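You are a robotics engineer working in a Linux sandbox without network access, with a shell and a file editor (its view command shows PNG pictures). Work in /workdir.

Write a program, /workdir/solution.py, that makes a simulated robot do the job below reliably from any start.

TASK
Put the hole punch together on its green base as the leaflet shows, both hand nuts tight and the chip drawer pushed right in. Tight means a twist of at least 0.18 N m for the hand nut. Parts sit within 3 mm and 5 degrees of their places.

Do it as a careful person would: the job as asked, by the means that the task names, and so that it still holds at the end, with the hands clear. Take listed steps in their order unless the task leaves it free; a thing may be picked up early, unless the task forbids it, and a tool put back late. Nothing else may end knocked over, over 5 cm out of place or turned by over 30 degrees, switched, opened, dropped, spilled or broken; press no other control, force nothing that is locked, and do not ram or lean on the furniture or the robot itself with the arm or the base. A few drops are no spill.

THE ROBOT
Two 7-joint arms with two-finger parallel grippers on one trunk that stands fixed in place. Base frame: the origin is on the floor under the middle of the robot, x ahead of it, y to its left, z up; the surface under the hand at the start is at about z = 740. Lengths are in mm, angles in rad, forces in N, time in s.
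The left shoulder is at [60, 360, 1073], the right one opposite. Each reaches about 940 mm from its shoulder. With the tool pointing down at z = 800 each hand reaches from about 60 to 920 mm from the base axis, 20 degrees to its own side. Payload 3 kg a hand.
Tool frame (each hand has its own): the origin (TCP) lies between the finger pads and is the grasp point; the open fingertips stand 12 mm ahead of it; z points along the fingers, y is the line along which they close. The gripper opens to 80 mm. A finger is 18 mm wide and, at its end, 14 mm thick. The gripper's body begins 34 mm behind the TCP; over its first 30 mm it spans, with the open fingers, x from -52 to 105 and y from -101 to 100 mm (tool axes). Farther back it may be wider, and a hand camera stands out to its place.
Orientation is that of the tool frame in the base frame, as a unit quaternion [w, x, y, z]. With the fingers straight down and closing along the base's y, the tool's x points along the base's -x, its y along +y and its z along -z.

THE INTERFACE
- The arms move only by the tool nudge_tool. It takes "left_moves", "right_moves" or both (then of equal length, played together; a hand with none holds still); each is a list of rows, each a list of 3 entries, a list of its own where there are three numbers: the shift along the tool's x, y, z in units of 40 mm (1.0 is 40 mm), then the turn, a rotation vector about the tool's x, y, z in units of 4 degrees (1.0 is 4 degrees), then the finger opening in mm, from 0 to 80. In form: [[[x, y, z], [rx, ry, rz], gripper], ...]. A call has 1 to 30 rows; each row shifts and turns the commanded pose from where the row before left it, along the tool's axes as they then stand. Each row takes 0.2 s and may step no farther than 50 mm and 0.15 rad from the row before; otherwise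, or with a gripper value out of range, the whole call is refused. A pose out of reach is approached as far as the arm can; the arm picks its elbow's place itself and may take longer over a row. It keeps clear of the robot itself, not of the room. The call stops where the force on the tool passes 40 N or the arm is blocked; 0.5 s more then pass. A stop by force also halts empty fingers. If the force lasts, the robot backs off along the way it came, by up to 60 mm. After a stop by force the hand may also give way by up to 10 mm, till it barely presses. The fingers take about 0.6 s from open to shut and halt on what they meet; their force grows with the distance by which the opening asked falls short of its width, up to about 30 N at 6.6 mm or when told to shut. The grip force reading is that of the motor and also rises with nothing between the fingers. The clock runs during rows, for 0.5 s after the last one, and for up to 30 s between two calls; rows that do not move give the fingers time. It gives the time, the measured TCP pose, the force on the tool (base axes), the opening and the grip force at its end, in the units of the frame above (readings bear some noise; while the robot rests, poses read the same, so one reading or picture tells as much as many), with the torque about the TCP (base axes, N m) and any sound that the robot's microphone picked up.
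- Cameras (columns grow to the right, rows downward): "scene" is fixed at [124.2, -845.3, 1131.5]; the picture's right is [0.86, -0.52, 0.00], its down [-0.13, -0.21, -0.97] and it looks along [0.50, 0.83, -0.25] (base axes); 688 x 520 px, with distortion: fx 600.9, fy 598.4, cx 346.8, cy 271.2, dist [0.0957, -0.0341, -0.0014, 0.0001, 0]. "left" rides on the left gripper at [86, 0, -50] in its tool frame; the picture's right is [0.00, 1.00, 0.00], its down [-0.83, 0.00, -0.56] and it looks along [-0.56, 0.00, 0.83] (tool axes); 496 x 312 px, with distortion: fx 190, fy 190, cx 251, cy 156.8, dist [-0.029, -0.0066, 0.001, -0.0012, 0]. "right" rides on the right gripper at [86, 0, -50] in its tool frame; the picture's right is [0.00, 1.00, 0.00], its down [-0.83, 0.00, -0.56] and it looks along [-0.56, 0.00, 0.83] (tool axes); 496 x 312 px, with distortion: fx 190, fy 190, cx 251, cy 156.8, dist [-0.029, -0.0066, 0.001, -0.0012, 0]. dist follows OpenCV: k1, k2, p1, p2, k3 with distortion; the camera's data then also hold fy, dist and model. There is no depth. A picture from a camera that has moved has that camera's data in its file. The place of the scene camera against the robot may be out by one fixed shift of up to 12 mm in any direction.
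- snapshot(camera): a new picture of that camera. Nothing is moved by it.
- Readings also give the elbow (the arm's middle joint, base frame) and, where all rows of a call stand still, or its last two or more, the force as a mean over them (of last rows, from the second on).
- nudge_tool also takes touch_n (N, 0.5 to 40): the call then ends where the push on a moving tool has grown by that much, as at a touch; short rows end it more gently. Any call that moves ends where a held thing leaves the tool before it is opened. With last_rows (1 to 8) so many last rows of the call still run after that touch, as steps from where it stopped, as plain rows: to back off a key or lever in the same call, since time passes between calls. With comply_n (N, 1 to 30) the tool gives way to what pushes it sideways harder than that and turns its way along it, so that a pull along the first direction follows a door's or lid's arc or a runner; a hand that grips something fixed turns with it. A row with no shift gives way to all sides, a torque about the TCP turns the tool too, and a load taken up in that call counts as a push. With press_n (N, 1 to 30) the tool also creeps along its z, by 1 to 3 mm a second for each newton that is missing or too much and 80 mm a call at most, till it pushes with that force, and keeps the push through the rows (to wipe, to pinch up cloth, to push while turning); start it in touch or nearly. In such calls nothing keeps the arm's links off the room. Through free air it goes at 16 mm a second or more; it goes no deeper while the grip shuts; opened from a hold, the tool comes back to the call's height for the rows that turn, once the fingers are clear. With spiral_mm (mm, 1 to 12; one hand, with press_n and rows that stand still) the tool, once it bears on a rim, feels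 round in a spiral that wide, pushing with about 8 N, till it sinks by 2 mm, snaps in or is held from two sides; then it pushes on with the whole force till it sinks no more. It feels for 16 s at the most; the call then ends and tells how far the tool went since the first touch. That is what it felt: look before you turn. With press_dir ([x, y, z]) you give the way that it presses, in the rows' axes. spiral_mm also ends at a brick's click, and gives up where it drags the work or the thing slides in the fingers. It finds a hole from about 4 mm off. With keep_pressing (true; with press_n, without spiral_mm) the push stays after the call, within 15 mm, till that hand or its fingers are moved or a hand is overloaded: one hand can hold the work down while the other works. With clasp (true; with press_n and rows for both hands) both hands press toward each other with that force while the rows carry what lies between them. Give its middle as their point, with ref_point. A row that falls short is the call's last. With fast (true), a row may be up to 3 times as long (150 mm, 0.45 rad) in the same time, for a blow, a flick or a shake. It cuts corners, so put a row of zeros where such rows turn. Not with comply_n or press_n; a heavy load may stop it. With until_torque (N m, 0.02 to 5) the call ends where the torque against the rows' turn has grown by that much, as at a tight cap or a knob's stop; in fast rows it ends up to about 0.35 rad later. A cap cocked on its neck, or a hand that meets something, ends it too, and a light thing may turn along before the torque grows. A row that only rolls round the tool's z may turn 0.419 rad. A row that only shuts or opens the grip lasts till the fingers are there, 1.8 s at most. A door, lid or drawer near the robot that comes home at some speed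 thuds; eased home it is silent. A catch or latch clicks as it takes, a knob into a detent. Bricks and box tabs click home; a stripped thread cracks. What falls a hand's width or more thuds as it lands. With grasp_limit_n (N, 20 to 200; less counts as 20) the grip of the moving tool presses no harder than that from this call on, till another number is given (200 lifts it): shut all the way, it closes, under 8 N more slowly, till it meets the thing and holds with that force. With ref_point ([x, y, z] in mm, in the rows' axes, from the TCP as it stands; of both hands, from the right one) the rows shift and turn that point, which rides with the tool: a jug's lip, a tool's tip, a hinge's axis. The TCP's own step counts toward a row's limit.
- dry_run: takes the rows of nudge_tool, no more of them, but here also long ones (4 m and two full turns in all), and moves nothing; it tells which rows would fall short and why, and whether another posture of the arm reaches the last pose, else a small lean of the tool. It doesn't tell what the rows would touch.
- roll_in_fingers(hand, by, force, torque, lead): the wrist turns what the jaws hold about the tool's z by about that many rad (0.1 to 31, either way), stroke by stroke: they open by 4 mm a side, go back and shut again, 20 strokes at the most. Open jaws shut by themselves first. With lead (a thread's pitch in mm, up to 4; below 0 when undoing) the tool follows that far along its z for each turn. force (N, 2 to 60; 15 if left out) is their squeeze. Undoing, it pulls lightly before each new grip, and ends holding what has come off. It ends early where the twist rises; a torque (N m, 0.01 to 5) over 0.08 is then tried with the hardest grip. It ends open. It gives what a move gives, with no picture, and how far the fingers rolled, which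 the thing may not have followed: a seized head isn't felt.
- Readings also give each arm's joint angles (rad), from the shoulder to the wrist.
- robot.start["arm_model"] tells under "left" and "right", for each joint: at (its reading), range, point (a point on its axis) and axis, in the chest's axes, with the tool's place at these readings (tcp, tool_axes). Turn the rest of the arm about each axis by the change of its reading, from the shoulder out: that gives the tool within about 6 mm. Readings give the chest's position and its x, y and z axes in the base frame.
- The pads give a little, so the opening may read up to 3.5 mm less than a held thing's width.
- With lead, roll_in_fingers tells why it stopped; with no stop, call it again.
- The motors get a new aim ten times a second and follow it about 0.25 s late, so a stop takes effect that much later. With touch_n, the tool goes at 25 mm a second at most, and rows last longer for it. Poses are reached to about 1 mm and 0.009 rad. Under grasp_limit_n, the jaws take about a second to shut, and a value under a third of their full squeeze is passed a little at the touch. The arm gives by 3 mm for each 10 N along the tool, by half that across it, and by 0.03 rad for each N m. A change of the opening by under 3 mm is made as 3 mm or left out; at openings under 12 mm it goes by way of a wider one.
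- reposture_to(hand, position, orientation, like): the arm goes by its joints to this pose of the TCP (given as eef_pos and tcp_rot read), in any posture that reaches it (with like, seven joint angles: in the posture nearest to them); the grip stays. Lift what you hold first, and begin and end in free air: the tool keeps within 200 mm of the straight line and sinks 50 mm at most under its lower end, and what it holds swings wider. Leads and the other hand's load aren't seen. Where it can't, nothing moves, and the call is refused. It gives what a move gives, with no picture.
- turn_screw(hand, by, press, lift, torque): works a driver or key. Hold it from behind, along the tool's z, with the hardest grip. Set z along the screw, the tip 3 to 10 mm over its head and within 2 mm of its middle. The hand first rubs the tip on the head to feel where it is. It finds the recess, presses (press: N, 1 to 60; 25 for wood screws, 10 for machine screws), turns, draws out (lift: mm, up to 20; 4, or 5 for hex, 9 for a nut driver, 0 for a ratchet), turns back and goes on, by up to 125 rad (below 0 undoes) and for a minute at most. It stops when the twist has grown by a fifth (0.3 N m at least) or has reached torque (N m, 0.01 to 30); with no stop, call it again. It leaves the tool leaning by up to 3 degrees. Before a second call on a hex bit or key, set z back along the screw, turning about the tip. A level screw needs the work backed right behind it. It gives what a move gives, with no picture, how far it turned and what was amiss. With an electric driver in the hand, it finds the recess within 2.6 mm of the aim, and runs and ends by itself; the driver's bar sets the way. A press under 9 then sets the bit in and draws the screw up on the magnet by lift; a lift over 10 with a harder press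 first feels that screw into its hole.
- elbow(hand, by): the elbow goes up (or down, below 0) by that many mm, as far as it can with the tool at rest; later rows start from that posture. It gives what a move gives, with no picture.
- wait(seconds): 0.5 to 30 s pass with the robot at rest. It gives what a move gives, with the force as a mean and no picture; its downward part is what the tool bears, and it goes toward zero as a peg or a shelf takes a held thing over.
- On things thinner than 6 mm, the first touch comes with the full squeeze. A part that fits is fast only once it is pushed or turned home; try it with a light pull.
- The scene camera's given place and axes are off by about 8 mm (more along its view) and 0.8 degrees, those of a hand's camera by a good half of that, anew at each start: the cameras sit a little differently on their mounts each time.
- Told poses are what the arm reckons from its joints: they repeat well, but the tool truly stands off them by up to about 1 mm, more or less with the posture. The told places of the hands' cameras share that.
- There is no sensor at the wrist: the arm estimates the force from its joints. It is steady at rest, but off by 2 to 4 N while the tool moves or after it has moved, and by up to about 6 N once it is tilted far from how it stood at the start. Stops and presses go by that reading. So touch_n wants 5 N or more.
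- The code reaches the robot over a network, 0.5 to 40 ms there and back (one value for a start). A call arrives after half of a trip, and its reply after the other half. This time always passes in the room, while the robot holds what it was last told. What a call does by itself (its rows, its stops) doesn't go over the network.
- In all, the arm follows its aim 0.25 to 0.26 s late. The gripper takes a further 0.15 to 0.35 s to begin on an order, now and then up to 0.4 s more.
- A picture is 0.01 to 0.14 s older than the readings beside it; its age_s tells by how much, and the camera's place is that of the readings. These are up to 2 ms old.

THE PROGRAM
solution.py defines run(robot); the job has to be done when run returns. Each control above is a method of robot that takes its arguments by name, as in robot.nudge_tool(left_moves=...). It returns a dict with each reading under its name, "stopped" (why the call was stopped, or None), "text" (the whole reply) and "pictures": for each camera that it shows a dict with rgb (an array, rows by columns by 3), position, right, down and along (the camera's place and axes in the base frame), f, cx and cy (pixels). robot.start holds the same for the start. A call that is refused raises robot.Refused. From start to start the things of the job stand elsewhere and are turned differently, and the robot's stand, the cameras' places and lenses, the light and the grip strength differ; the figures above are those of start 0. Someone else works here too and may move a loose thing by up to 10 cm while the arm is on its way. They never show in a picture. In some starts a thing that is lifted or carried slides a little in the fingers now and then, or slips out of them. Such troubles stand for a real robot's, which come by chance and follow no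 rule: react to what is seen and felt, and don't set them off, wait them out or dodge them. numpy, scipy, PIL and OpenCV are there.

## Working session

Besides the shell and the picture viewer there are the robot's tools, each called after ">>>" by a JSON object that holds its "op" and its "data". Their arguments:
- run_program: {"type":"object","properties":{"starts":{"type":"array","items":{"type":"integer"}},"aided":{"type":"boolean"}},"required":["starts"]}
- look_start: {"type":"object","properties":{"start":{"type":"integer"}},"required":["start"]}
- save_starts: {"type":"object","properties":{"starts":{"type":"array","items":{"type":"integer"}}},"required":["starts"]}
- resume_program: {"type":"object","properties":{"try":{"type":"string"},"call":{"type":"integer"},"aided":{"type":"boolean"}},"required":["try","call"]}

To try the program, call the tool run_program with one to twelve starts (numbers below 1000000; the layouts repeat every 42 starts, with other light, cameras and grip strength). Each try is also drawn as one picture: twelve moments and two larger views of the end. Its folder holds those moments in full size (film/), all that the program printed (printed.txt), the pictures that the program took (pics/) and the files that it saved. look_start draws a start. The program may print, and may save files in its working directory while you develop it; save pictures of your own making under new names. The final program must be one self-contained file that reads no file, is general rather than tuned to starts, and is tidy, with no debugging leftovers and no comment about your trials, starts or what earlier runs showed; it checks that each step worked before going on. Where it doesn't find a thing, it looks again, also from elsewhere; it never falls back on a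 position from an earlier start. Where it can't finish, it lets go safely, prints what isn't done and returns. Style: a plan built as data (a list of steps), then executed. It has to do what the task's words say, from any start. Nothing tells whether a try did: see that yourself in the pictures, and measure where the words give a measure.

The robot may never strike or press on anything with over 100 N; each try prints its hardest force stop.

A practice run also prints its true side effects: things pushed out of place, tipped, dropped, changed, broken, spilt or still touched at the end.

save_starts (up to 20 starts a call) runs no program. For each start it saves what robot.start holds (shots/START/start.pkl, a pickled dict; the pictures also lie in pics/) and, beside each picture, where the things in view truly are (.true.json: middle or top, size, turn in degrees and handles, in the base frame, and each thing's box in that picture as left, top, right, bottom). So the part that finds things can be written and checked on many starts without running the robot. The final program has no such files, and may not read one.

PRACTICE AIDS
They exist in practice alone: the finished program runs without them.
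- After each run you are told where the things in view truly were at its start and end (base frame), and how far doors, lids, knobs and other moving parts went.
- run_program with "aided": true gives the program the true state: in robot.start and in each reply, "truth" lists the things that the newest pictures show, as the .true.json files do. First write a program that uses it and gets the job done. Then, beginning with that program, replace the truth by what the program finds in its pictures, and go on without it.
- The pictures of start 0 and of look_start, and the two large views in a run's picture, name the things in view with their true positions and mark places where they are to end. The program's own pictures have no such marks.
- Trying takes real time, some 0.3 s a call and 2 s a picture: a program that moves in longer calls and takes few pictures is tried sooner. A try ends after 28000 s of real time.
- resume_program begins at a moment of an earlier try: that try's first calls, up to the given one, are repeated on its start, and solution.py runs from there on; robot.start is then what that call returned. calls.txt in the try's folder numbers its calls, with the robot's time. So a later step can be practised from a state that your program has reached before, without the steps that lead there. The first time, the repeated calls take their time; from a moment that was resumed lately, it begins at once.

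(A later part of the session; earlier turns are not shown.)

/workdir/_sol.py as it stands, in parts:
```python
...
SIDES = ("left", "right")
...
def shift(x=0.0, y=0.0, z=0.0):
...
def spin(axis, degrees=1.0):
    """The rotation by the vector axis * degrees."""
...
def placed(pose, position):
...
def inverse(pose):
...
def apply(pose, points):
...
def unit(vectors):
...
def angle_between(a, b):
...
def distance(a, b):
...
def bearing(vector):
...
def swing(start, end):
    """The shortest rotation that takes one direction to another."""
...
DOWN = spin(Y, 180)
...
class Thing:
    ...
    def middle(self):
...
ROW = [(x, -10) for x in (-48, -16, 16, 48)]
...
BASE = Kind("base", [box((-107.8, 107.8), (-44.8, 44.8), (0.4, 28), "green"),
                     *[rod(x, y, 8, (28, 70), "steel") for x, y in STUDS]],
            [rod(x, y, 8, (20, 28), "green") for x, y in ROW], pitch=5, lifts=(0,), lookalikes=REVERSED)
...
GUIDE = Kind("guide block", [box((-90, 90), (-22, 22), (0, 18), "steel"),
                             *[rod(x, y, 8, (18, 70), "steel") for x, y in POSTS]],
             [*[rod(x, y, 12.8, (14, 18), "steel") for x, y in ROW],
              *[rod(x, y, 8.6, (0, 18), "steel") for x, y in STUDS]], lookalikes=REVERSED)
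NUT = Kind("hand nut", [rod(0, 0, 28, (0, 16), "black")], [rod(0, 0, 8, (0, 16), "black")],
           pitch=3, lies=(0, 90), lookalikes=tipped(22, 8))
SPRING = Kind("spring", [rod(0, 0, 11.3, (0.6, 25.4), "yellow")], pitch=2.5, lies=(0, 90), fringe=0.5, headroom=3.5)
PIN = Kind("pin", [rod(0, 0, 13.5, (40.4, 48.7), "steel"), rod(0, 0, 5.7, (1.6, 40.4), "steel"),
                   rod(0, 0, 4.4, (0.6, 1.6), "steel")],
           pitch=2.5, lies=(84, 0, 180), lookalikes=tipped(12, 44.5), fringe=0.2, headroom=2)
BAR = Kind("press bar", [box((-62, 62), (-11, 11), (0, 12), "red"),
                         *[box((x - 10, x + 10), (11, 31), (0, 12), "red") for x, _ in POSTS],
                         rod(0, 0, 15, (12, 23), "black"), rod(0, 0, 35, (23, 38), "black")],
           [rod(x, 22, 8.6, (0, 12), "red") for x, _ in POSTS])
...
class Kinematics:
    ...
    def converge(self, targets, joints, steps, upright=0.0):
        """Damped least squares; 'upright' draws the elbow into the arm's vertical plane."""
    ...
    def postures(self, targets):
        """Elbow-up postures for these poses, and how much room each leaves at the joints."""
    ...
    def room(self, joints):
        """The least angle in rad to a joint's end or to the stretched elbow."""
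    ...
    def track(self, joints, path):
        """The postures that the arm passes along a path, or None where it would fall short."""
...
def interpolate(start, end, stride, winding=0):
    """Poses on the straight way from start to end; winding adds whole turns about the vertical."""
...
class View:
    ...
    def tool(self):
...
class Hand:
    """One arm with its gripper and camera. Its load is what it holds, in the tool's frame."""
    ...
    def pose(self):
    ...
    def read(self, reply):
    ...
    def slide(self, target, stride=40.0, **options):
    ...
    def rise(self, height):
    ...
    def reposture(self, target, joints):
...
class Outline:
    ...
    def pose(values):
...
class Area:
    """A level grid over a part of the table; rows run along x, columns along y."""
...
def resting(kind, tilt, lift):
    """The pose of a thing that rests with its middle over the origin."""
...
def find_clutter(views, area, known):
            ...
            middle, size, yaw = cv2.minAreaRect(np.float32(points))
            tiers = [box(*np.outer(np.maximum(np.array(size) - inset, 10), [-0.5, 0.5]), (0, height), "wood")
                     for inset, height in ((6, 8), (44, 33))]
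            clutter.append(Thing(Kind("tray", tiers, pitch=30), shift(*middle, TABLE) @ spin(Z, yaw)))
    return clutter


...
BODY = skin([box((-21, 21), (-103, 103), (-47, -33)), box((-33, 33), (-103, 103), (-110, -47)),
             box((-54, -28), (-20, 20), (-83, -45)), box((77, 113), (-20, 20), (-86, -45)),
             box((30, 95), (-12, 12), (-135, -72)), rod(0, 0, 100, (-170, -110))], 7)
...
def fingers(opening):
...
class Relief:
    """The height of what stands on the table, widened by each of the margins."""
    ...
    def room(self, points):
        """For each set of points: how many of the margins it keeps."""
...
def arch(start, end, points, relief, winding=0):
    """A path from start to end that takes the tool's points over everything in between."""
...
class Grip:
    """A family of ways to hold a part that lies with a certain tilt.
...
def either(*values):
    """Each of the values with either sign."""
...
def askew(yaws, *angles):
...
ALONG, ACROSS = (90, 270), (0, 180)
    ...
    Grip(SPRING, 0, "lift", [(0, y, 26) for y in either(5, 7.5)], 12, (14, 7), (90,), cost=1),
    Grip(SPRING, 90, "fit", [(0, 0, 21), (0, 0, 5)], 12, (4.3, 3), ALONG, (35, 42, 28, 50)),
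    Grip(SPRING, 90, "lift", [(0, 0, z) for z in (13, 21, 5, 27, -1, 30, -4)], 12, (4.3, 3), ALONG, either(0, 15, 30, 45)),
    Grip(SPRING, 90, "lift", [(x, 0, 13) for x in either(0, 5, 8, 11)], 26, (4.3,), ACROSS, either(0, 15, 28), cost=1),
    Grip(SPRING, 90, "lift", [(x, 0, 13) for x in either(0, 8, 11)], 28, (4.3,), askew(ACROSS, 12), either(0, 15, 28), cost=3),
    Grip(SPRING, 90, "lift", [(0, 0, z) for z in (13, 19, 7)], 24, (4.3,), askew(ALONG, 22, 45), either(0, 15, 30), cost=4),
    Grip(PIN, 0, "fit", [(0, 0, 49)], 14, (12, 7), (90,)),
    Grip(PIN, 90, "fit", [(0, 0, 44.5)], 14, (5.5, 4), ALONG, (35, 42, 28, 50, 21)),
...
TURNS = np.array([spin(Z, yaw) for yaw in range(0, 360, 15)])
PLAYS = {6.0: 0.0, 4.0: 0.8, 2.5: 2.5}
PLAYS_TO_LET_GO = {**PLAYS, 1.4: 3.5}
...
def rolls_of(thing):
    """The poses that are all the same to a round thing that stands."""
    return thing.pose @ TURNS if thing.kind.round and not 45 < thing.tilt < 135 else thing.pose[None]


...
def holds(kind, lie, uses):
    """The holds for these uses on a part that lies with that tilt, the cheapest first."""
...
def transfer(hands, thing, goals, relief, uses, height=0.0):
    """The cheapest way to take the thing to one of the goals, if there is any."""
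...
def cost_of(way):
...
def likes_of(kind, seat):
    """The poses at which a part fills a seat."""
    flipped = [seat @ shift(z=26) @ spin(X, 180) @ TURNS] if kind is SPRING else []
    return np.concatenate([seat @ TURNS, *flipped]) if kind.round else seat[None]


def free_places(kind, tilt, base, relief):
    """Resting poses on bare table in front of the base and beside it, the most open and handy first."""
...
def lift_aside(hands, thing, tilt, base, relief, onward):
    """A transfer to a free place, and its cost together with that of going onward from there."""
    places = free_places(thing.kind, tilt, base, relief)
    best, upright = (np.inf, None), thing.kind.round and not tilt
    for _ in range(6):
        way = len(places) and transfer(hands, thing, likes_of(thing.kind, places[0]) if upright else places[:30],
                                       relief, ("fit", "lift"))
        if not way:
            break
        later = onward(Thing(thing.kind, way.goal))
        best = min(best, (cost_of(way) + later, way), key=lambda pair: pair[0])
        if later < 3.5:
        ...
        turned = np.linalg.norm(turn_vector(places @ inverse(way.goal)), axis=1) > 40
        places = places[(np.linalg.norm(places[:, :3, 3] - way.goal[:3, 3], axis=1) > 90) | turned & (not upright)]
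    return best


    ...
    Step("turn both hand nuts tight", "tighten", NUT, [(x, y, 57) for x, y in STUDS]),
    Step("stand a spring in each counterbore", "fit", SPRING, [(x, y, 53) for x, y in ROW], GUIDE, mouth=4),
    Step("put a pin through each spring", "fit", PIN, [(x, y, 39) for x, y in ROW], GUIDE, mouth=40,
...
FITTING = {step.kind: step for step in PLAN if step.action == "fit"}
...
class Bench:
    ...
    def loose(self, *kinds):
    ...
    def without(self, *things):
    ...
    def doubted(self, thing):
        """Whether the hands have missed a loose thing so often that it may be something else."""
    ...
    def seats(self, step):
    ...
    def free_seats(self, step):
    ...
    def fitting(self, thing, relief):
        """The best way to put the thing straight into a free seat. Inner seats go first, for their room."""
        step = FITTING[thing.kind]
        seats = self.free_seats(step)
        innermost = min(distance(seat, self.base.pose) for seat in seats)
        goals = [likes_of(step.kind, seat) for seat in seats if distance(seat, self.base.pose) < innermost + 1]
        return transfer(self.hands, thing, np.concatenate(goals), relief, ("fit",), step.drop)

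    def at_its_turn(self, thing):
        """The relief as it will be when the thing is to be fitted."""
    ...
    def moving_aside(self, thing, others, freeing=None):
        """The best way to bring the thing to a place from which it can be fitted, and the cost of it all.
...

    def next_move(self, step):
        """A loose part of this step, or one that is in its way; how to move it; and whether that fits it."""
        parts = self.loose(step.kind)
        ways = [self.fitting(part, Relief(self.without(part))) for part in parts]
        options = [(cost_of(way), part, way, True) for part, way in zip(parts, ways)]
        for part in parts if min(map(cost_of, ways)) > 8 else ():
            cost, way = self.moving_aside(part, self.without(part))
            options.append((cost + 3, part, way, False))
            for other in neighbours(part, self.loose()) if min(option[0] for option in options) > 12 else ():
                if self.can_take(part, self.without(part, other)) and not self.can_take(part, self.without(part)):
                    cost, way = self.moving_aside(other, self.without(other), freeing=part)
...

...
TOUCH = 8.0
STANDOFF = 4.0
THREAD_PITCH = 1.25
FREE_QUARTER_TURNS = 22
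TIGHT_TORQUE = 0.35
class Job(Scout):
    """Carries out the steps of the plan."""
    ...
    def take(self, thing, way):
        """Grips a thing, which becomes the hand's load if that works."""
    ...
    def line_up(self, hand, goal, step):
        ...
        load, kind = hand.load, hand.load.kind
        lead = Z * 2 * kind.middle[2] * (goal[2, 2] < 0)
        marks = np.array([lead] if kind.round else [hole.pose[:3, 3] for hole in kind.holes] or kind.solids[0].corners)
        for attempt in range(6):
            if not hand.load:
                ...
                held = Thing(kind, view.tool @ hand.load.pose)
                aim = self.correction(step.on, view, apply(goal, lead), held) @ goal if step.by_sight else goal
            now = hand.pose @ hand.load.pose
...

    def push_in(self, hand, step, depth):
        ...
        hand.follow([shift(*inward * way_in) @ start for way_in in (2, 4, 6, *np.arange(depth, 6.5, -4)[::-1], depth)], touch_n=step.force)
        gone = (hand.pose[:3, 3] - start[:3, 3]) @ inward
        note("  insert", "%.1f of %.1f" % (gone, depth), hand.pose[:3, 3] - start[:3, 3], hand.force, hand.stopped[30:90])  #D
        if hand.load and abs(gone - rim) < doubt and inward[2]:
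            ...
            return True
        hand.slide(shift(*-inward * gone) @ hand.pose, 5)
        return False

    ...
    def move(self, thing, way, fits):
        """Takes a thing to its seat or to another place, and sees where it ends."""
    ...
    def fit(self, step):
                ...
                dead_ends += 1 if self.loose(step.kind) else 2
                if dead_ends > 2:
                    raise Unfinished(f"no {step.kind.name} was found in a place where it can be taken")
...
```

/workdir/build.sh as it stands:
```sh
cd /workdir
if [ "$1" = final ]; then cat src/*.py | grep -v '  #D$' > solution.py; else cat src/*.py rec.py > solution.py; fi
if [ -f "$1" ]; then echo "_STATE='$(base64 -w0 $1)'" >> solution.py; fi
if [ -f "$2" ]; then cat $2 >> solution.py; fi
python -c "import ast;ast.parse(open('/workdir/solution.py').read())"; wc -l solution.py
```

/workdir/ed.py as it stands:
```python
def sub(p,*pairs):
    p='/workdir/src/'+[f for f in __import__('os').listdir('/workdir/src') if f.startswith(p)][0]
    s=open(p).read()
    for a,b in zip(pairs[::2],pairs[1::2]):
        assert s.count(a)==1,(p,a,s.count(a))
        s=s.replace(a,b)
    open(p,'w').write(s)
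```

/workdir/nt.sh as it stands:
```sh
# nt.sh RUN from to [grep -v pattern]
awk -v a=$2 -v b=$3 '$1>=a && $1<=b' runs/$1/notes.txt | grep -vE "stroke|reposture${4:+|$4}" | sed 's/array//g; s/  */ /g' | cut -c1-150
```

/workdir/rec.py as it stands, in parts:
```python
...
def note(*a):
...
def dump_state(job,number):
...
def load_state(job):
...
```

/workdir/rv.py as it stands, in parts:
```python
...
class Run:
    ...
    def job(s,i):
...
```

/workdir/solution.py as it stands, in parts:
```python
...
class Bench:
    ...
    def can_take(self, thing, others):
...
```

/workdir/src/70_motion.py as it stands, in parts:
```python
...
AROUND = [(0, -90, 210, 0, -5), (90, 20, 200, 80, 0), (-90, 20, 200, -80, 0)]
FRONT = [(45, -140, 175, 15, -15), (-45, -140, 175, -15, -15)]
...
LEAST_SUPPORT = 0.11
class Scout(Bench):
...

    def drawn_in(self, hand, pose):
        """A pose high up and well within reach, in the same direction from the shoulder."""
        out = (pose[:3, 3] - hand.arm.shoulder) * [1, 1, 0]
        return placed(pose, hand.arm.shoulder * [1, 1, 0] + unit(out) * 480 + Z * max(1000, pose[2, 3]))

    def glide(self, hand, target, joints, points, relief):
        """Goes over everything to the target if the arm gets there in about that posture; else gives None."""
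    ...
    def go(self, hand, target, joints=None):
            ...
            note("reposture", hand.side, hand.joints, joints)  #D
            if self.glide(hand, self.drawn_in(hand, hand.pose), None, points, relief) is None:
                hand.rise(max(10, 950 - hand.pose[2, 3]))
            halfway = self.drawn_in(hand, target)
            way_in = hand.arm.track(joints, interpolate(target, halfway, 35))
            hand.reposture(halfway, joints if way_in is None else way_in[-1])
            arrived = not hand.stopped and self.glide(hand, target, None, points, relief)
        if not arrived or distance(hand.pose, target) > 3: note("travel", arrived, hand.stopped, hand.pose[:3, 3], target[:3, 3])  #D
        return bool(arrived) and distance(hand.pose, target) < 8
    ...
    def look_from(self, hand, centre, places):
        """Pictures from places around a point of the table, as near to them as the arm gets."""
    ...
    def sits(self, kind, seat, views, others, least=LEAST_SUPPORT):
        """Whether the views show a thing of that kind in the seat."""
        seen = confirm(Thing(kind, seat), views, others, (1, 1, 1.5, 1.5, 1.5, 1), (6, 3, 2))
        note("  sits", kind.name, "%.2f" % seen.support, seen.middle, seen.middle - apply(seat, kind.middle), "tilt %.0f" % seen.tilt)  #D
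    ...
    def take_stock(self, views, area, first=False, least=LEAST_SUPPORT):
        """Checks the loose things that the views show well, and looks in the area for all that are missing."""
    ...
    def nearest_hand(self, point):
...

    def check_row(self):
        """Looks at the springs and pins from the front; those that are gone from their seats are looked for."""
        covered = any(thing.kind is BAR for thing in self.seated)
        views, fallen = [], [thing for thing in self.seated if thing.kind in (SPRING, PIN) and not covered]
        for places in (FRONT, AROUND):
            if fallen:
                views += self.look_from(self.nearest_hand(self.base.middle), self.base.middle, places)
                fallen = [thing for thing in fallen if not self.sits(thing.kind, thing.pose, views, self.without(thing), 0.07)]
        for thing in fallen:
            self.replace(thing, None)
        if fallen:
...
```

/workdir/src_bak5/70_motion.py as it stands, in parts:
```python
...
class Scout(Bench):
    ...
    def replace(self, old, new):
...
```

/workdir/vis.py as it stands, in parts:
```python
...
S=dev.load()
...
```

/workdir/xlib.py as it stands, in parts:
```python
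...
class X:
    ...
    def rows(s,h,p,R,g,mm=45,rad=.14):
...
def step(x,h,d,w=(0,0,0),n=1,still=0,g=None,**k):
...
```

```bash
cd /workdir && export OMP_NUM_THREADS=1 OPENBLAS_NUM_THREADS=1 && cat > t15.py <<'E'
from rv import *
import collections
r=Run('034_start140'); j=r.job(415); hands=j.hands
rng=np.random.default_rng(0)
rel=Relief([j.base]+j.seated); pts=np.concatenate([BODY,fingers(20)])
def half(hand,pose,reach,z=1000):
    out=(pose[:3,3]-hand.arm.shoulder)*[1,1,0]
    return placed(pose,hand.arm.shoulder*[1,1,0]+unit(out)*reach+Z*z)
C=collections.Counter(); n=0; rows=[]
while n<500:
    hand=hands[rng.integers(2)]
    T=shift(rng.uniform(330,850),rng.uniform(-300,300),rng.choice([790,830]))@spin(Z,rng.uniform(0,360))@spin(Y,rng.choice([0,-30,30,35,45,50,55,-45,-55]))@DOWN
    q,sl=hand.arm.postures(T[None])
    if sl[0]<0.08: continue
    n+=1; q=q[0]; row=[]
    for up,reach in itertools.product((0,1),(480,560,400,640)):
        h=half(hand,swing(T[:3,2],-Z)@T if up else T,reach)
        path=arch(h,T,pts,rel); p=hand.arm.track(q,path[::-1]+[h])
        ok=p is not None and hand.arm.track(p[-1],path) is not None
        row.append(ok and 1+(hand.arm.room(p).min()>0.03))
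    old=hand.arm.track(q,interpolate(T,half(hand,T,480),35)); qq=q if old is None else old[-1]
    q2,ok=hand.arm.converge(half(hand,T,480)[None],qq[None],30)
    row.append(int(ok[0] and hand.arm.track(q2[0],arch(half(hand,T,480),T,pts,rel)) is not None))
    rows.append(row+[sl[0]])
A=np.array(rows,float); print((A[:,:9]>0).mean(0)*100,(A[:,:8]>1).mean(0)*100); print('any',(A[:,:8]>0).any(1).mean(),(A[:,:8]>1).any(1).mean())
for k in range(8): print(k,'adds to 0:',((A[:,0]>0)|(A[:,k]>0)).mean(),'adds to 4',((A[:,4]>0)|(A[:,k]>0)).mean())
print(A[~(A[:,:8]>0).any(1)][:,-1]*100)
E
time python t15.py
```

```text
[94.4 97.2 89.6 93.4 77.  74.8 81.  74.6 95.8] [94.  96.6 89.4 92.6 75.8 74.4 78.8 74.2]
any 1.0 1.0
0 adds to 0: 0.944 adds to 4 0.998
1 adds to 0: 0.984 adds to 4 0.996
2 adds to 0: 0.948 adds to 4 0.998
3 adds to 0: 0.998 adds to 4 0.954
4 adds to 0: 0.998 adds to 4 0.77
5 adds to 0: 0.998 adds to 4 0.774
6 adds to 0: 0.994 adds to 4 0.83
7 adds to 0: 0.998 adds to 4 0.776
[]
real	3m47.184s
user	3m45.256s
sys	0m1.848s
```

```bash
cd /workdir && cp -r src src_bak9 && export OMP_NUM_THREADS=1 OPENBLAS_NUM_THREADS=1 && python - <<'E'
from rv import *
for h in holds(SPRING,90,('fit',))[:8]: print(h.tool[:3,3].round(1),h.tool[:3,2].round(2),h.tool[:3,0].round(2),h.cost)
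for yaw in (90,270):
    t=spin(X,-90)@spin(Z,yaw)@spin(Y,35)@DOWN; print(yaw,t[:3,2].round(2))
E
```

```text
[ 0. 11. 21.] [-0.   -0.82  0.57] [-0.    0.57  0.82] 0.0
[ 0. 11. 21.] [ 0.   -0.82 -0.57] [ 0.    0.57 -0.82] 0.0
[ 0. 11.  5.] [-0.   -0.82  0.57] [-0.    0.57  0.82] 0.5
[ 0. 11.  5.] [ 0.   -0.82 -0.57] [ 0.    0.57 -0.82] 0.5
[ 0. 11. 21.] [-0.   -0.74  0.67] [-0.    0.67  0.74] 0.5833333333333334
[ 0.  10.8 21. ] [-0.   -0.88  0.47] [-0.    0.47  0.88] 0.5833333333333334
[ 0. 11. 21.] [ 0.   -0.74 -0.67] [ 0.    0.67 -0.74] 0.5833333333333334
[ 0.  10.8 21. ] [ 0.   -0.88 -0.47] [ 0.    0.47 -0.88] 0.5833333333333334
90 [-0.   -0.82  0.57]
270 [ 0.   -0.82 -0.57]
```

```bash
cd /workdir && python - <<'E'
from ed import sub
sub('55',
'''    Grip(SPRING, 90, "fit", [(0, 0, 21), (0, 0, 5)], 12, (4.3, 3), ALONG, (35, 42, 28, 50)),
    Grip(SPRING, 90, "lift", [(0, 0, z) for z in (13, 21, 5, 27, -1, 30, -4)], 12, (4.3, 3), ALONG, either(0, 15, 30, 45)),
    Grip(SPRING, 90, "lift", [(x, 0, 13) for x in either(0, 5, 8, 11)], 26, (4.3,), ACROSS, either(0, 15, 28), cost=1),
    Grip(SPRING, 90, "lift", [(x, 0, 13) for x in either(0, 8, 11)], 28, (4.3,), askew(ACROSS, 12), either(0, 15, 28), cost=3),
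    Grip(SPRING, 90, "lift", [(0, 0, z) for z in (13, 19, 7)], 24, (4.3,), askew(ALONG, 22, 45), either(0, 15, 30), cost=4),
''','''    Grip(SPRING, 90, "fit", [(0, 0, 21)], 12, (4.3, 3), (270,), (35, 42, 28, 50)),
    Grip(SPRING, 90, "lift", [(0, 0, z) for z in (13, 21, 5, 27, -1, 30, -4)], 12, (4.3, 3), (270,), either(0, 15, 30, 45)),
    Grip(SPRING, 90, "lift", [(x, 0, 13) for x in either(0, 5, 8, 11)], 26, (4.3,), (0,), either(0, 15, 28), cost=1),
    Grip(SPRING, 90, "lift", [(x, 0, 13) for x in either(0, 8, 11)], 28, (4.3,), either(12), either(0, 15, 28), cost=3),
    Grip(SPRING, 90, "lift", [(0, 0, z) for z in (13, 19, 7)], 24, (4.3,), askew((270,), 22, 45), either(0, 15, 30), cost=4),
''',
'''    """The poses that are all the same to a round thing that stands."""
    return thing.pose @ TURNS if thing.kind.round and not 45 < thing.tilt < 135 else thing.pose[None]
''','''    """The poses that are all the same to a round thing that stands, or to a spring that lies."""
    if thing.kind.round and not 45 < thing.tilt < 135:
        return thing.pose @ TURNS
    return np.array([thing.pose, thing.pose @ shift(z=26) @ spin(Y, 180)][:2 if thing.kind is SPRING else 1])
''',
'''    flipped = [seat @ shift(z=26) @ spin(X, 180) @ TURNS] if kind is SPRING else []
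    return np.concatenate([seat @ TURNS, *flipped]) if kind.round else seat[None]
''','''    return seat @ TURNS if kind.round else seat[None]
''',
'''    """A transfer to a free place, and its cost together with that of going onward from there."""
    places = free_places(thing.kind, tilt, base, relief)
    best, upright = (np.inf, None), thing.kind.round and not tilt
    for _ in range(6):
        way = len(places) and transfer(hands, thing, likes_of(thing.kind, places[0]) if upright else places[:30],
                                       relief, ("fit", "lift"))
''','''    """A transfer to a free place, and its cost together with that of going onward from there.

    The hand cannot quite stand a lying thing up on the table, so it leaves it to tip the last bit by itself.
    """
    places = free_places(thing.kind, tilt, base, relief)
    best, upright = (np.inf, None), thing.kind.round and not tilt
    turns = TURNS @ shift(z=1) @ spin(X, TIP) if thing.tilt > 45 else TURNS
    for _ in range(6):
        way = len(places) and transfer(hands, thing, places[0] @ turns if upright else places[:30], relief, ("fit", "lift"))
''',
'''PLAYS = {6.0''','''TIP = -10.0
PLAYS = {6.0''')
sub('80','''        lead = Z * 2 * kind.middle[2] * (goal[2, 2] < 0)
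        marks = np.array([lead] if kind.round else [hole.pose[:3, 3] for hole in kind.holes] or kind.solids[0].corners)
''','''        marks = np.array([0 * Z] if kind.round else [hole.pose[:3, 3] for hole in kind.holes] or kind.solids[0].corners)
''','apply(goal, lead)','goal[:3, 3]',
'''            gone = (hand.pose[:3, 3] - start[:3, 3]) @ inward
            note("  feel"''','''            gone = (hand.pose[:3, 3] - start[:3, 3]) @ inward - FEELING_GIVE
            note("  feel"''',
'''        hand.slide(shift(*-inward * gone) @ hand.pose, 5)
        return False''','''        hand.slide(shift(*inward * ((start[:3, 3] - hand.pose[:3, 3]) @ inward)) @ hand.pose, 5)
        return False''',
'''STANDOFF = 4.0
''','''STANDOFF = 4.0
FEELING_GIVE = 1.2
''',
'''                if dead_ends > 2:''','''                if dead_ends > 4:''')
sub('60','''[(x, y, 53) for x, y in ROW], GUIDE, mouth=4),''','''[(x, y, 53) for x, y in ROW], GUIDE, mouth=4, tries=1),''',
'''        seats = self.free_seats(step)
        innermost = min(distance(seat, self.base.pose) for seat in seats)
        goals = [likes_of(step.kind, seat) for seat in seats if distance(seat, self.base.pose) < innermost + 1]
        return transfer(''','''        seats = self.free_seats(step) or self.seats(step)
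        innermost = min(distance(seat, self.base.pose) for seat in seats)
        goals = [likes_of(step.kind, seat) for seat in seats if distance(seat, self.base.pose) < innermost + 1]
        return transfer(''',
'''    def next_move(self, step):
        """A loose part of this step, or one that is in its way; how to move it; and whether that fits it."""
        parts = self.loose(step.kind)
        ways = [self.fitting(part, Relief(self.without(part))) for part in parts]
''','''    def next_move(self, step):
        """What to move next for this step. Parts that have fallen on the punch go first."""
        strays = [thing for thing in self.loose() if not self.doubted(thing)
                  and (np.abs(apply(inverse(self.base.pose), thing.middle)[:2]) < BASE.solids[0].half[:2]).all()]
        return strays and self.best_move(strays, step) or self.best_move(self.loose(step.kind), step)

    def best_move(self, parts, step):
        """One of these parts, or one that is in its way; how to move it; and whether that fits it."""
        ways = [part.kind is step.kind and self.fitting(part, Relief(self.without(part))) for part in parts]
''')
sub('70','''    def drawn_in(self, hand, pose):
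        """A pose high up and well within reach, in the same direction from the shoulder."""
        out = (pose[:3, 3] - hand.arm.shoulder) * [1, 1, 0]
        return placed(pose, hand.arm.shoulder * [1, 1, 0] + unit(out) * 480 + Z * max(1000, pose[2, 3]))
''','''    def high_poses(self, hand, pose):
        """Poses high up and well within reach, in the same direction from the shoulder; the last ones without the lean."""
        out = unit((pose[:3, 3] - hand.arm.shoulder) * [1, 1, 0])
        return [placed(turned, hand.arm.shoulder * [1, 1, 0] + out * reach + Z * max(1000, pose[2, 3]))
                for turned in (pose, swing(pose[:3, 2], -Z) @ pose) for reach in (480, 640)]
''',
'''            if self.glide(hand, self.drawn_in(hand, hand.pose), None, points, relief) is None:
                hand.rise(max(10, 950 - hand.pose[2, 3]))
            halfway = self.drawn_in(hand, target)
            way_in = hand.arm.track(joints, interpolate(target, halfway, 35))
            hand.reposture(halfway, joints if way_in is None else way_in[-1])
            arrived = not hand.stopped and self.glide(hand, target, None, points, relief)
''','''            if all(self.glide(hand, high, None, points, relief) is None for high in self.high_poses(hand, hand.pose)):
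                hand.rise(max(10, 950 - hand.pose[2, 3]))
            for high in self.high_poses(hand, target):
                if arrived is None and not hand.stopped:
                    way_in = hand.arm.track(joints, arch(high, target, points, relief)[::-1])
                    if way_in is not None and hand.reposture(high, way_in[-1]):
                        arrived = self.glide(hand, target, None, points, relief)
''',
'''        """Whether the views show a thing of that kind in the seat."""
''','''        """Whether the views show a thing of that kind in the seat. A spring must show plainly: one behind it looks alike."""
        least *= 1.6 if kind is SPRING else 1
''',
'''        covered = any(thing.kind is BAR for thing in self.seated)
        views, fallen = [], [thing for thing in self.seated if thing.kind in (SPRING, PIN) and not covered]
''','''        """Looks at the springs and pins from the front; those that are gone from their seats are looked for."""
        tops = [thing for thing in self.seated if thing.kind is PIN
                or thing.kind is SPRING and any(distance(thing.pose, seat) < 20 for seat in self.free_seats(FITTING[PIN]))]
        views, fallen = [], [] if any(thing.kind is BAR for thing in self.seated) else tops
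''',
'''    def check_row(self):
        """Looks at the springs and pins from the front; those that are gone from their seats are looked for."""
''','''    def check_row(self):
''',
'''                fallen = [thing for thing in fallen if not self.sits(thing.kind, thing.pose, views, self.without(thing), 0.07)]
''','''                fallen = [thing for thing in fallen if not self.sits(thing.kind, thing.pose, views, self.without(thing),
                                                                     0.07 if thing.kind is PIN else LEAST_SUPPORT)]
''')
sub('45','''(0, height), "wood")
                     for inset''','''(0, height), "steel")
                     for inset''')
E
grep -n "drawn_in\|likes_of" src/*; sed -n '/def check_row/,$p' src/70_motion.py
```

```text
src/55_plan.py:194:def likes_of(kind, seat):
src/60_steps.py:97:        goals = [likes_of(step.kind, seat) for seat in seats if distance(seat, self.base.pose) < innermost + 1]
    def check_row(self):
        """Looks at the springs and pins from the front; those that are gone from their seats are looked for."""
        tops = [thing for thing in self.seated if thing.kind is PIN
                or thing.kind is SPRING and any(distance(thing.pose, seat) < 20 for seat in self.free_seats(FITTING[PIN]))]
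        views, fallen = [], [] if any(thing.kind is BAR for thing in self.seated) else tops
        for places in (FRONT, AROUND):
            if fallen:
                views += self.look_from(self.nearest_hand(self.base.middle), self.base.middle, places)
                fallen = [thing for thing in fallen if not self.sits(thing.kind, thing.pose, views, self.without(thing),
                                                                     0.07 if thing.kind is PIN else LEAST_SUPPORT)]
        for thing in fallen:
            self.replace(thing, None)
        if fallen:
            self.take_stock(views, Area(self.base.middle - 200, self.base.middle + 200))
```

```bash
cd /workdir && export OMP_NUM_THREADS=1 OPENBLAS_NUM_THREADS=1 && python - <<'E'
from ed import sub
s=open('src/70_motion.py').read()
i=s.index('    def check_row(self):')
s=s[:i]+'''    def uncovered(self, kind):
        """The seated things of a kind that have no pin or bar on them yet."""
        return [thing for thing in self.seated if thing.kind is kind and not any(
            other.kind is BAR or other.kind is PIN and 5 < distance(other.pose, thing.pose) < 20 for other in self.seated)]

    def check_row(self):
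        """Looks at the pins and springs from the front; those that are gone from their seats are looked for."""
        views, places, count = [], [FRONT, AROUND], len(self.seated)
        for kind, least in ((PIN, 0.07), (SPRING, LEAST_SUPPORT)):
            for thing in self.uncovered(kind):
                while thing in self.seated and not (views and self.sits(kind, thing.pose, views, self.without(thing), least)):
                    if places:
                        views += self.look_from(self.nearest_hand(self.base.middle), self.base.middle, places.pop(0))
                    else:
                        self.replace(thing, None)
        if len(self.seated) < count:
            self.take_stock(views, Area(self.base.middle - 200, self.base.middle + 200))
'''
open('src/70_motion.py','w').write(s)
sub('55','''def likes_of(kind, seat):
    """The poses at which a part fills a seat."""
    return seat @ TURNS if kind.round else seat[None]


''','')
sub('60','likes_of(step.kind, seat)','rolls_of(Thing(step.kind, seat))')
E
sh build.sh; cat > t16.py <<'E'
from rv import *
r=Run('034_start140'); j=r.job(415)
t=j.loose(SPRING)[0]
for tip in (-10,10,-6,-14):
    S.TIP=tip
    for pos,yaw in (((430,25),0),((430,25),60),((430,25),120),((455,50),None),((350,-100),30),((480,-120),100)):
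        th=Thing(SPRING,shift(*pos)@spin(Z,yaw)@resting(SPRING,90,0)) if yaw is not None else t
        t0=time.time(); rel=Relief(j.without(t)); later=j.at_its_turn(th)
        c,w=lift_aside(j.hands,th,0,j.base,rel,lambda m:cost_of(j.fitting(m,later)))
        print(tip,pos,yaw,'%.1f'%c,w and (w.take.hand.side,w.hold.use,w.hold.tool[:3,3].round(1),'pitch %.0f -> %.0f'%(angle_between(w.take.tool[:3,2],-Z),angle_between(w.give.tool[:3,2],-Z)),round(w.take.cost,1),round(w.give.cost,1),w.goal[:3,3].round(), 'cam z %.0f'%(apply(w.give.tool,BODY)[:,2].min()-740),'%.0f'%(apply(w.take.tool,BODY)[:,2].min()-740)),'%.0fs'%(time.time()-t0))
E
python t16.py
```

```text
1986 solution.py
-10 (430, 25) 0 inf None 6s
-10 (430, 25) 60 inf None 4s
-10 (430, 25) 120 inf None 4s
-10 (455, 50) None inf None 4s
-10 (350, -100) 30 inf None 4s
-10 (480, -120) 100 inf None 4s
10 (430, 25) 0 13.3 ('left', 'fit', array([ 0. , 10.7, 21. ]), 'pitch 50 -> 30', np.float64(7.6), np.float64(0.0), array([355., 125., 741.]), 'cam z 6', '4') 36s
10 (430, 25) 60 6.6 ('right', 'fit', array([ 0. , 10.7, 21. ]), 'pitch 50 -> 30', np.float64(0.8), np.float64(0.2), array([405.,  50., 741.]), 'cam z 6', '4') 9s
10 (430, 25) 120 6.2 ('left', 'fit', array([ 0. , 10.7, 21. ]), 'pitch 50 -> 30', np.float64(0.4), np.float64(0.0), array([355., 125., 741.]), 'cam z 6', '4') 7s
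10 (455, 50) None 6.2 ('left', 'fit', array([ 0. , 10.7, 21. ]), 'pitch 50 -> 30', np.float64(0.4), np.float64(0.0), array([355., 125., 741.]), 'cam z 6', '4') 7s
10 (350, -100) 30 6.1 ('right', 'fit', array([ 0. , 10.7, 21. ]), 'pitch 50 -> 30', np.float64(0.3), np.float64(0.2), array([405.,  50., 741.]), 'cam z 6', '4') 10s
10 (480, -120) 100 7.0 ('left', 'fit', array([ 0. , 10.7, 21. ]), 'pitch 50 -> 30', np.float64(1.2), np.float64(0.0), array([355., 125., 741.]), 'cam z 6', '4') 10s
-6 (430, 25) 0 inf None 6s
-6 (430, 25) 60 inf None 6s
-6 (430, 25) 120 inf None 7s
-6 (455, 50) None inf None 5s
-6 (350, -100) 30 inf None 5s
-6 (480, -120) 100 inf None 5s
-14 (430, 25) 0 inf None 5s
-14 (430, 25) 60 inf None 6s
-14 (430, 25) 120 inf None 6s
-14 (455, 50) None inf None 5s
-14 (350, -100) 30 inf None 5s
-14 (480, -120) 100 inf None 4s
```

```bash
cd /workdir && export OMP_NUM_THREADS=1 OPENBLAS_NUM_THREADS=1 && python - <<'E'
from ed import sub
sub('55','''TIP = -10.0
''','',
'''    turns = TURNS @ shift(z=1) @ spin(X, TIP) if thing.tilt > 45 else TURNS
''','''    radius = thing.kind.solids[0].half[0]
    tip = 0.45 * bearing([thing.kind.middle[2], radius]) if thing.tilt > 45 else 0
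    turns = TURNS @ shift(y=-radius) @ spin(X, tip) @ shift(y=radius)
''',
'''    """The poses that are all the same to a round thing that stands, or to a spring that lies."""
    if thing.kind.round and not 45 < thing.tilt < 135:
        return thing.pose @ TURNS
    return np.array([thing.pose, thing.pose @ shift(z=26) @ spin(Y, 180)][:2 if thing.kind is SPRING else 1])
''','''    """The poses that are all the same to a round thing that stands, or to one that lies and has like ends."""
    if thing.kind.round and not 45 < thing.tilt < 135:
        return thing.pose @ TURNS
    ends = [thing.pose, thing.pose @ shift(*2 * thing.kind.middle) @ spin(Y, 180)]
    return np.array(ends[:2 if thing.kind in (SPRING, NUT) else 1])
''',
'''30, (10,), ALONG, (45, 35)),''','''30, (10, 6), (270,), (45, 35)),''')
E
sh build.sh; cat > t16.py <<'E'
from rv import *
r=Run('034_start140'); j=r.job(415)
t=j.loose(SPRING)[0]
for K in (SPRING,NUT):
    for pos,yaw in (((430,25),0),((430,25),60),((430,25),120),((350,-100),30),((480,-120),100)):
        th=Thing(K,shift(*pos)@spin(Z,yaw)@resting(K,90,0))
        t0=time.time(); rel=Relief(j.without(t))
        c,w=lift_aside(j.hands,th,0,j.base,rel,lambda m:0)
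        print(K.name,pos,yaw,'%.1f'%c,w and (w.take.hand.side,w.hold.use,w.hold.tool[:3,3].round(1),'pitch %.0f -> %.0f'%(angle_between(w.take.tool[:3,2],-Z),angle_between(w.give.tool[:3,2],-Z)),round(w.take.cost,1),round(w.give.cost,1),w.goal[:3,3].round(), 'cam z %.0f'%(apply(w.give.tool,BODY)[:,2].min()-740),'%.0f'%(apply(w.take.tool,BODY)[:,2].min()-740),'drop %.1f'%(w.give.tool[2,3]-(w.goal@w.hold.tool)[2,3])),'%.0fs'%(time.time()-t0))
print(j.next_move(FITTING[SPRING])[1:][1], j.next_move(FITTING[SPRING])[1].goal)
E
python t16.py; sh build.sh runs/034_start140/state_415.pkl
```

```text
1988 solution.py
spring (430, 25) 0 10.5 ('left', 'fit', array([ 0. , 10.7, 21. ]), 'pitch 50 -> 29', np.float64(7.6), np.float64(1.7), array([480.,  -0., 741.]), 'cam z 7', '4', 'drop 0.0') 10s
spring (430, 25) 60 4.2 ('right', 'fit', array([ 0. , 10.7, 21. ]), 'pitch 50 -> 29', np.float64(0.8), np.float64(2.2), array([480.,   0., 741.]), 'cam z 7', '4', 'drop 0.0') 3s
spring (430, 25) 120 3.3 ('left', 'fit', array([ 0. , 10.7, 21. ]), 'pitch 50 -> 29', np.float64(0.4), np.float64(1.7), array([480.,  -0., 741.]), 'cam z 7', '4', 'drop 0.0') 2s
spring (350, -100) 30 3.7 ('right', 'fit', array([ 0. , 10.7, 21. ]), 'pitch 50 -> 29', np.float64(0.3), np.float64(2.2), array([480.,   0., 741.]), 'cam z 7', '4', 'drop 0.0') 2s
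spring (480, -120) 100 4.1 ('left', 'fit', array([ 0. , 10.7, 21. ]), 'pitch 50 -> 29', np.float64(1.2), np.float64(1.7), array([480.,  -0., 741.]), 'cam z 7', '4', 'drop 0.0') 2s
hand nut (430, 25) 0 2.6 ('left', 'lift', array([0. , 9.2, 8. ]), 'pitch 45 -> 18', np.float64(0.6), np.float64(0.1), array([456.,  -0., 746.]), 'cam z 26', '17', 'drop 0.0') 0s
hand nut (430, 25) 60 0.7 ('right', 'lift', array([0. , 5.2, 8. ]), 'pitch 45 -> 18', np.float64(0.6), np.float64(0.1), array([456.,   0., 746.]), 'cam z 24', '13', 'drop 0.0') 0s
hand nut (430, 25) 120 0.4 ('left', 'lift', array([0. , 5.2, 8. ]), 'pitch 45 -> 18', np.float64(0.4), np.float64(0.0), array([456.,  -0., 746.]), 'cam z 24', '13', 'drop 0.0') 0s
hand nut (350, -100) 30 0.3 ('right', 'lift', array([0. , 5.2, 8. ]), 'pitch 45 -> 18', np.float64(0.3), np.float64(0.1), array([456.,   0., 746.]), 'cam z 24', '13', 'drop 0.0') 0s
hand nut (480, -120) 100 1.1 ('left', 'lift', array([0. , 5.2, 8. ]), 'pitch 45 -> 18', np.float64(1.1), np.float64(0.0), array([456.,  -0., 746.]), 'cam z 24', '13', 'drop 0.0') 0s
True [[  0.    -1.     0.   569.71]
 [  1.     0.     0.   -48.07]
 [  0.     0.     1.   793.  ]
 [  0.     0.     0.     1.  ]]
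1989 solution.py
```

>>> {"op": "resume_program", "data": {"try": "034_start140", "call": 415, "aided": true}}

```text
start 140: the program ran to its end; ended at 1453 s after 220 calls; force stops 0; side effects: none; picture: runs/035_start140/film.png
truly, at the start (base frame, mm): die plate middle [489.0, 156.0, 751.0], turned 9.0 degrees; guide block middle [410.0, -30.0, 775.0], turned -109.0 degrees; brass spacer middle [488.0, -289.0, 758.0], turned -93.0 degrees; brass spacer middle [532.0, -292.0, 758.0], turned -93.0 degrees; return spring middle [528.0, -107.0, 753.0], turned 84.0 degrees; punch pin middle [357.0, -221.0, 745.0], turned 161.0 degrees; return spring middle [674.0, -190.0, 753.0], turned -111.0 degrees; punch pin middle [420.0, -227.0, 745.0], turned -96.0 degrees; return spring middle [634.0, 49.0, 753.0], turned -38.0 degrees; punch pin middle [692.0, 96.0, 745.0], turned -172.0 degrees; return spring middle [834.0, -322.0, 753.0], turned -21.0 degrees; punch pin middle [615.0, -266.0, 753.0], turned 43.0 degrees; press bar middle [708.0, -82.0, 759.0], turned -95.0 degrees; chip drawer middle [543.0, -440.0, 748.0], turned 58.0 degrees; hand nut middle [576.0, -294.0, 756.0], turned -93.0 degrees; hand nut middle [778.0, -286.0, 748.0], turned 4.0 degrees
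truly, at the end (base frame, mm): die plate middle [580.0, 0.0, 771.0], turned -90.0 degrees; guide block middle [581.0, -1.0, 814.0], turned -90.0 degrees; return spring middle [571.0, 16.0, 806.0], turned -68.0 degrees; punch pin middle [571.0, 47.0, 803.0], turned 46.0 degrees; return spring middle [570.0, -48.0, 806.0], turned -113.0 degrees; punch pin middle [570.0, -16.0, 803.0], turned 15.0 degrees; return spring middle [570.0, -16.0, 806.0], turned 20.0 degrees; punch pin middle [570.0, -48.0, 804.0], turned 160.0 degrees; return spring middle [570.0, 48.0, 806.0], turned 54.0 degrees; punch pin middle [570.0, 15.0, 803.0], turned 154.0 degrees; press bar middle [577.0, -1.0, 847.0], turned -90.0 degrees; chip drawer middle [558.0, 0.0, 750.0], turned -90.0 degrees; hand nut middle [592.0, -78.0, 805.0], turned -97.0 degrees; hand nut middle [592.0, 78.0, 805.0], turned 30.0 degrees; brass letter middle [485.0, 455.0, 760.0], turned -88.0 degrees; brass letter middle [485.0, 395.0, 760.0], turned -90.0 degrees
```

```bash
cd /workdir && cat > x5.py <<'E'
def _run(robot):
    job=Job([Hand(robot,s) for s in SIDES]); load_state(job); job.number=1
    for kind,tip,n in ((SPRING,36,4),(NUT,68,3)):
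        for k in range(n):
            thing=min(job.loose(kind),key=lambda t:np.linalg.norm(t.middle-[450,0,740]))
            if thing.tilt<45:
                rel=Relief(job.without(thing)); r=kind.solids[0].half[0]
                place=free_places(kind,0,job.base,rel)[0]
                goals=place@TURNS[k*6:k*6+12]@shift(y=-r)@spin(X,tip)@shift(y=r)
                way=transfer(job.hands,thing,goals,rel,("fit",))
                if not way: note('no topple'); continue
                job.move(thing,way,False)
            thing=min(job.loose(kind),key=lambda t:np.linalg.norm(t.middle-[450,0,740]))
            note('NOW',kind.name,thing.middle,thing.tilt); dump_state(job,1)
            if thing.tilt>45:
                c,way=job.moving_aside(thing,job.without(thing)); note('cost',c)
                if way: job.move(thing,way,False)
E
ls runs/034_start140/state_* | head -50 | tr '\n' ' '; sh build.sh runs/034_start140/state_34.pkl x5.py
```

```text
runs/034_start140/state_0.pkl runs/034_start140/state_116.pkl runs/034_start140/state_128.pkl runs/034_start140/state_146.pkl runs/034_start140/state_159.pkl runs/034_start140/state_173.pkl runs/034_start140/state_305.pkl runs/034_start140/state_319.pkl runs/034_start140/state_34.pkl runs/034_start140/state_340.pkl runs/034_start140/state_363.pkl runs/034_start140/state_386.pkl runs/034_start140/state_404.pkl runs/034_start140/state_415.pkl runs/034_start140/state_437.pkl runs/034_start140/state_455.pkl runs/034_start140/state_473.pkl runs/034_start140/state_48.pkl runs/034_start140/state_491.pkl runs/034_start140/state_509.pkl runs/034_start140/state_527.pkl runs/034_start140/state_545.pkl runs/034_start140/state_556.pkl runs/034_start140/state_574.pkl runs/034_start140/state_584.pkl runs/034_start140/state_602.pkl runs/034_start140/state_620.pkl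 runs/034_start140/state_63.pkl runs/034_start140/state_638.pkl runs/034_start140/state_656.pkl runs/034_start140/state_674.pkl runs/034_start140/state_692.pkl runs/034_start140/state_710.pkl runs/034_start140/state_728.pkl runs/034_start140/state_746.pkl runs/034_start140/state_764.pkl runs/034_start140/state_77.pkl runs/034_start140/state_782.pkl 2006 solution.py
```

>>> {"op": "resume_program", "data": {"try": "034_start140", "call": 34, "aided": true}}

```text
start 140: the program ran to its end; ended at 67 s after 1 calls; force stops 0; side effects: none; picture: runs/036_start140/film.png
truly, at the start (base frame, mm): die plate middle [489.0, 156.0, 751.0], turned 9.0 degrees; guide block middle [410.0, -30.0, 775.0], turned -109.0 degrees; brass spacer middle [488.0, -289.0, 758.0], turned -93.0 degrees; brass spacer middle [532.0, -292.0, 758.0], turned -93.0 degrees; return spring middle [528.0, -107.0, 753.0], turned 84.0 degrees; punch pin middle [357.0, -221.0, 745.0], turned 161.0 degrees; return spring middle [674.0, -190.0, 753.0], turned -111.0 degrees; punch pin middle [420.0, -227.0, 745.0], turned -96.0 degrees; return spring middle [634.0, 49.0, 753.0], turned -38.0 degrees; punch pin middle [692.0, 96.0, 745.0], turned -172.0 degrees; return spring middle [834.0, -322.0, 753.0], turned -21.0 degrees; punch pin middle [615.0, -266.0, 753.0], turned 43.0 degrees; press bar middle [708.0, -82.0, 759.0], turned -95.0 degrees; chip drawer middle [543.0, -440.0, 748.0], turned 58.0 degrees; hand nut middle [576.0, -294.0, 756.0], turned -93.0 degrees; hand nut middle [778.0, -286.0, 748.0], turned 4.0 degrees
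truly, at the end (base frame, mm): die plate middle [489.0, 156.0, 751.0], turned 9.0 degrees; guide block middle [410.0, -30.0, 775.0], turned -109.0 degrees; brass spacer middle [488.0, -289.0, 758.0], turned -93.0 degrees; brass spacer middle [532.0, -292.0, 758.0], turned -93.0 degrees; return spring middle [528.0, -107.0, 753.0], turned 84.0 degrees; punch pin middle [357.0, -221.0, 745.0], turned 161.0 degrees; return spring middle [674.0, -190.0, 753.0], turned -111.0 degrees; punch pin middle [420.0, -227.0, 745.0], turned -96.0 degrees; return spring middle [634.0, 49.0, 753.0], turned -38.0 degrees; punch pin middle [692.0, 96.0, 745.0], turned -172.0 degrees; return spring middle [834.0, -322.0, 753.0], turned -21.0 degrees; punch pin middle [615.0, -266.0, 753.0], turned 43.0 degrees; press bar middle [708.0, -82.0, 759.0], turned -95.0 degrees; chip drawer middle [543.0, -440.0, 748.0], turned 58.0 degrees; hand nut middle [576.0, -294.0, 756.0], turned -93.0 degrees; hand nut middle [778.0, -286.0, 748.0], turned 4.0 degrees
```

```bash
cd /workdir && sh nt.sh 035_start140 0 40 "correction|width" | head -30; echo; sh nt.sh 036_start140 0 900 "correction|width"
```

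```text
0 STEP stand a spring in each counterbore
0 MOVE spring fit left [454.7 50.4 746. ] -> [569.7 -48.1 793. ] w 12 24.0 14.8 cost 1 0 7
6 refit spring 0.30 [454.7 50.7 746. ] [0. 0.4 0. ] tilt 90
8 at grip [-0. -0.7 0.6] 
14 in hand 0.26 [-0.2 0.2 -0.3] [ 0. -0. -0.]
14 off [-1.1 -1.4 -0.9] 0.3
16 in hand 0.27 [-0.2 -0.2 -0.2] [ 0.2 -0. -0.1]
16 off [-0.7 0.4 -0.2] 0.2
17 off [0.3 0.3 0.1] 0.4
17 TRUE [570.0, -49.0, 814.0] est [569.3 -48.6 813.7] yaw -112.0 tilt 179
18 insert 7.9 of 8.0 [ 0.1 0. -7.9] [ 4.2 3.1 -1.9] 
21 sits spring 0.44 [569.6 -48.7 806.4] [-0.1 -0.7 0.4] tilt 0
21 TRUE [570.0, -49.0, 806.0] est [569.7 -48.1 806. ] yaw -112.0 tilt 180
25 sits spring 0.57 [570.3 15.6 806.1] [ 0.5 -0.3 0.1] tilt 0
25 sits spring 0.41 [570. -17.3 807.4] [ 0.3 -1.2 1.4] tilt 0
25 sits spring 0.59 [570. 47.3 806.8] [ 0.2 -0.6 0.8] tilt 1
25 sits spring 0.57 [569.2 -48.8 806.6] [-0.5 -0.7 0.6] tilt 1
25 STEP put a pin through each spring
25 MOVE pin fit right [ 615.4 -266.1 753.3] -> [569.8 15.9 779. ] w 14 26.0 26.0 cost 1 0 1
28 refit pin 0.31 [ 611. -265.4 753.3] [-4.4 0.8 0. ] tilt 84
30 at grip [ 0. 0.8 -0.3] 
34 in hand 0.26 [-0. -0.9 -0.1] [ 0.6 0. -0.5]
34 off [-0.4 0.3 -0.7] 0.3
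34 TRUE [571.0, 15.0, 849.0] est [570.2 15.5 848.4] yaw 151.0 tilt 1
35 insert 38.6 of 38.0 [ -0.1 0. -38.6] [-3.9 1.1 1.7] 
38 sits pin 0.47 [570.2 15.7 803.6] [ 0.4 -0.2 -0.1] tilt 0
38 TRUE [570.0, 16.0, 804.0] est [569.8 15.9 803.6] yaw 154.0 tilt 0

0 no topple
0 no topple
0 no topple
0 no topple
0 no topple
0 no topple
0 no topple
0 END real 7 s, in calls 0 s
```

```bash
cd /workdir && export OMP_NUM_THREADS=1 OPENBLAS_NUM_THREADS=1 && cat > t17.py <<'E'
from rv import *
r=Run('034_start140'); job=r.job(34)
for kind,tip,n in ((SPRING,36,4),(NUT,68,3)):
  for thing in job.loose(kind):
    rel=Relief(job.without(thing)); r=kind.solids[0].half[0]
    place=free_places(kind,0,job.base,rel)[0]
    goals=place@TURNS@shift(y=-r)@spin(X,tip)@shift(y=r)
    way=transfer(job.hands,thing,goals,rel,("fit",))
    print(kind.name,thing.middle,place[:3,3],job.can_take(thing,job.without(thing)),cost_of(way))
E
python t17.py; sh build.sh runs/034_start140/state_34.pkl x5.py; tail -22 solution.py | cut -c1-100 | head -8
```

```text
spring [ 674.05 -189.62  752.85] [479.71 -50.02 739.9 ] True 1.3930240083492078
spring [ 528.35 -107.27  752.92] [479.7  -75.02 739.9 ] True 99.0
spring [ 833.43 -321.58  752.9 ] [479.71 -50.02 739.9 ] True 8.63044001835823
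spring [633.5   49.15 752.89] [479.71 -50.02 739.9 ] True 99.0
hand nut [ 777.69 -285.64  747.91] [329.76  25.08 740.  ] True 99.0
hand nut [ 575.4  -294.04  755.93] [329.76  25.08 740.  ] True 99.0
2006 solution.py
def _h2(s,robot,side):
    if side not in robot.start['pictures']: robot.start['pictures'][side]=robot.r.snapshot(camera=si
    _hinit(s,robot,side)
Hand.__init__=_h2
_STATE='gASV6h4AAAAAAAB9lCiMBm51bWJlcpRLAYwDY2FslH2UKIwEbGVmdJQojBZudW1weS5fY29yZS5tdWx0aWFycmF5lIwM
def _run(robot):
    job=Job([Hand(robot,s) for s in SIDES]); load_state(job); job.number=1
    for kind,tip,n in ((SPRING,36,4),(NUT,68,3)):
```

```bash
cd /workdir && export OMP_NUM_THREADS=1 OPENBLAS_NUM_THREADS=1 && cat > t17.py <<'E'
from rv import *
r=Run('034_start140'); job=r.job(34)
for kind,tip,n in ((NUT,68,3),(NUT,80,3)):
  for thing in job.loose(kind):
   for h in (0,6,12):
    rel=Relief(job.without(thing)); r=kind.solids[0].half[0]
    goals=shift(420,60,740)@TURNS@shift(y=-r)@spin(X,tip)@shift(y=r)
    way=transfer(job.hands,thing,goals,rel,("fit",),h)
    print(kind.name,tip,h,thing.middle,job.can_take(thing,job.without(thing)),cost_of(way))
E
python t17.py
```

```text
hand nut 68 0 [ 777.69 -285.64  747.91] True 99.0
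hand nut 68 6 [ 777.69 -285.64  747.91] True 99.0
hand nut 68 12 [ 777.69 -285.64  747.91] True 8.62220802885064
hand nut 68 0 [ 575.4  -294.04  755.93] True 99.0
hand nut 68 6 [ 575.4  -294.04  755.93] True 99.0
hand nut 68 12 [ 575.4  -294.04  755.93] True 6.479623128307886
hand nut 80 0 [ 777.69 -285.64  747.91] True 99.0
hand nut 80 6 [ 777.69 -285.64  747.91] True 99.0
hand nut 80 12 [ 777.69 -285.64  747.91] True 99.0
hand nut 80 0 [ 575.4  -294.04  755.93] True 99.0
hand nut 80 6 [ 575.4  -294.04  755.93] True 99.0
hand nut 80 12 [ 575.4  -294.04  755.93] True 99.0
```

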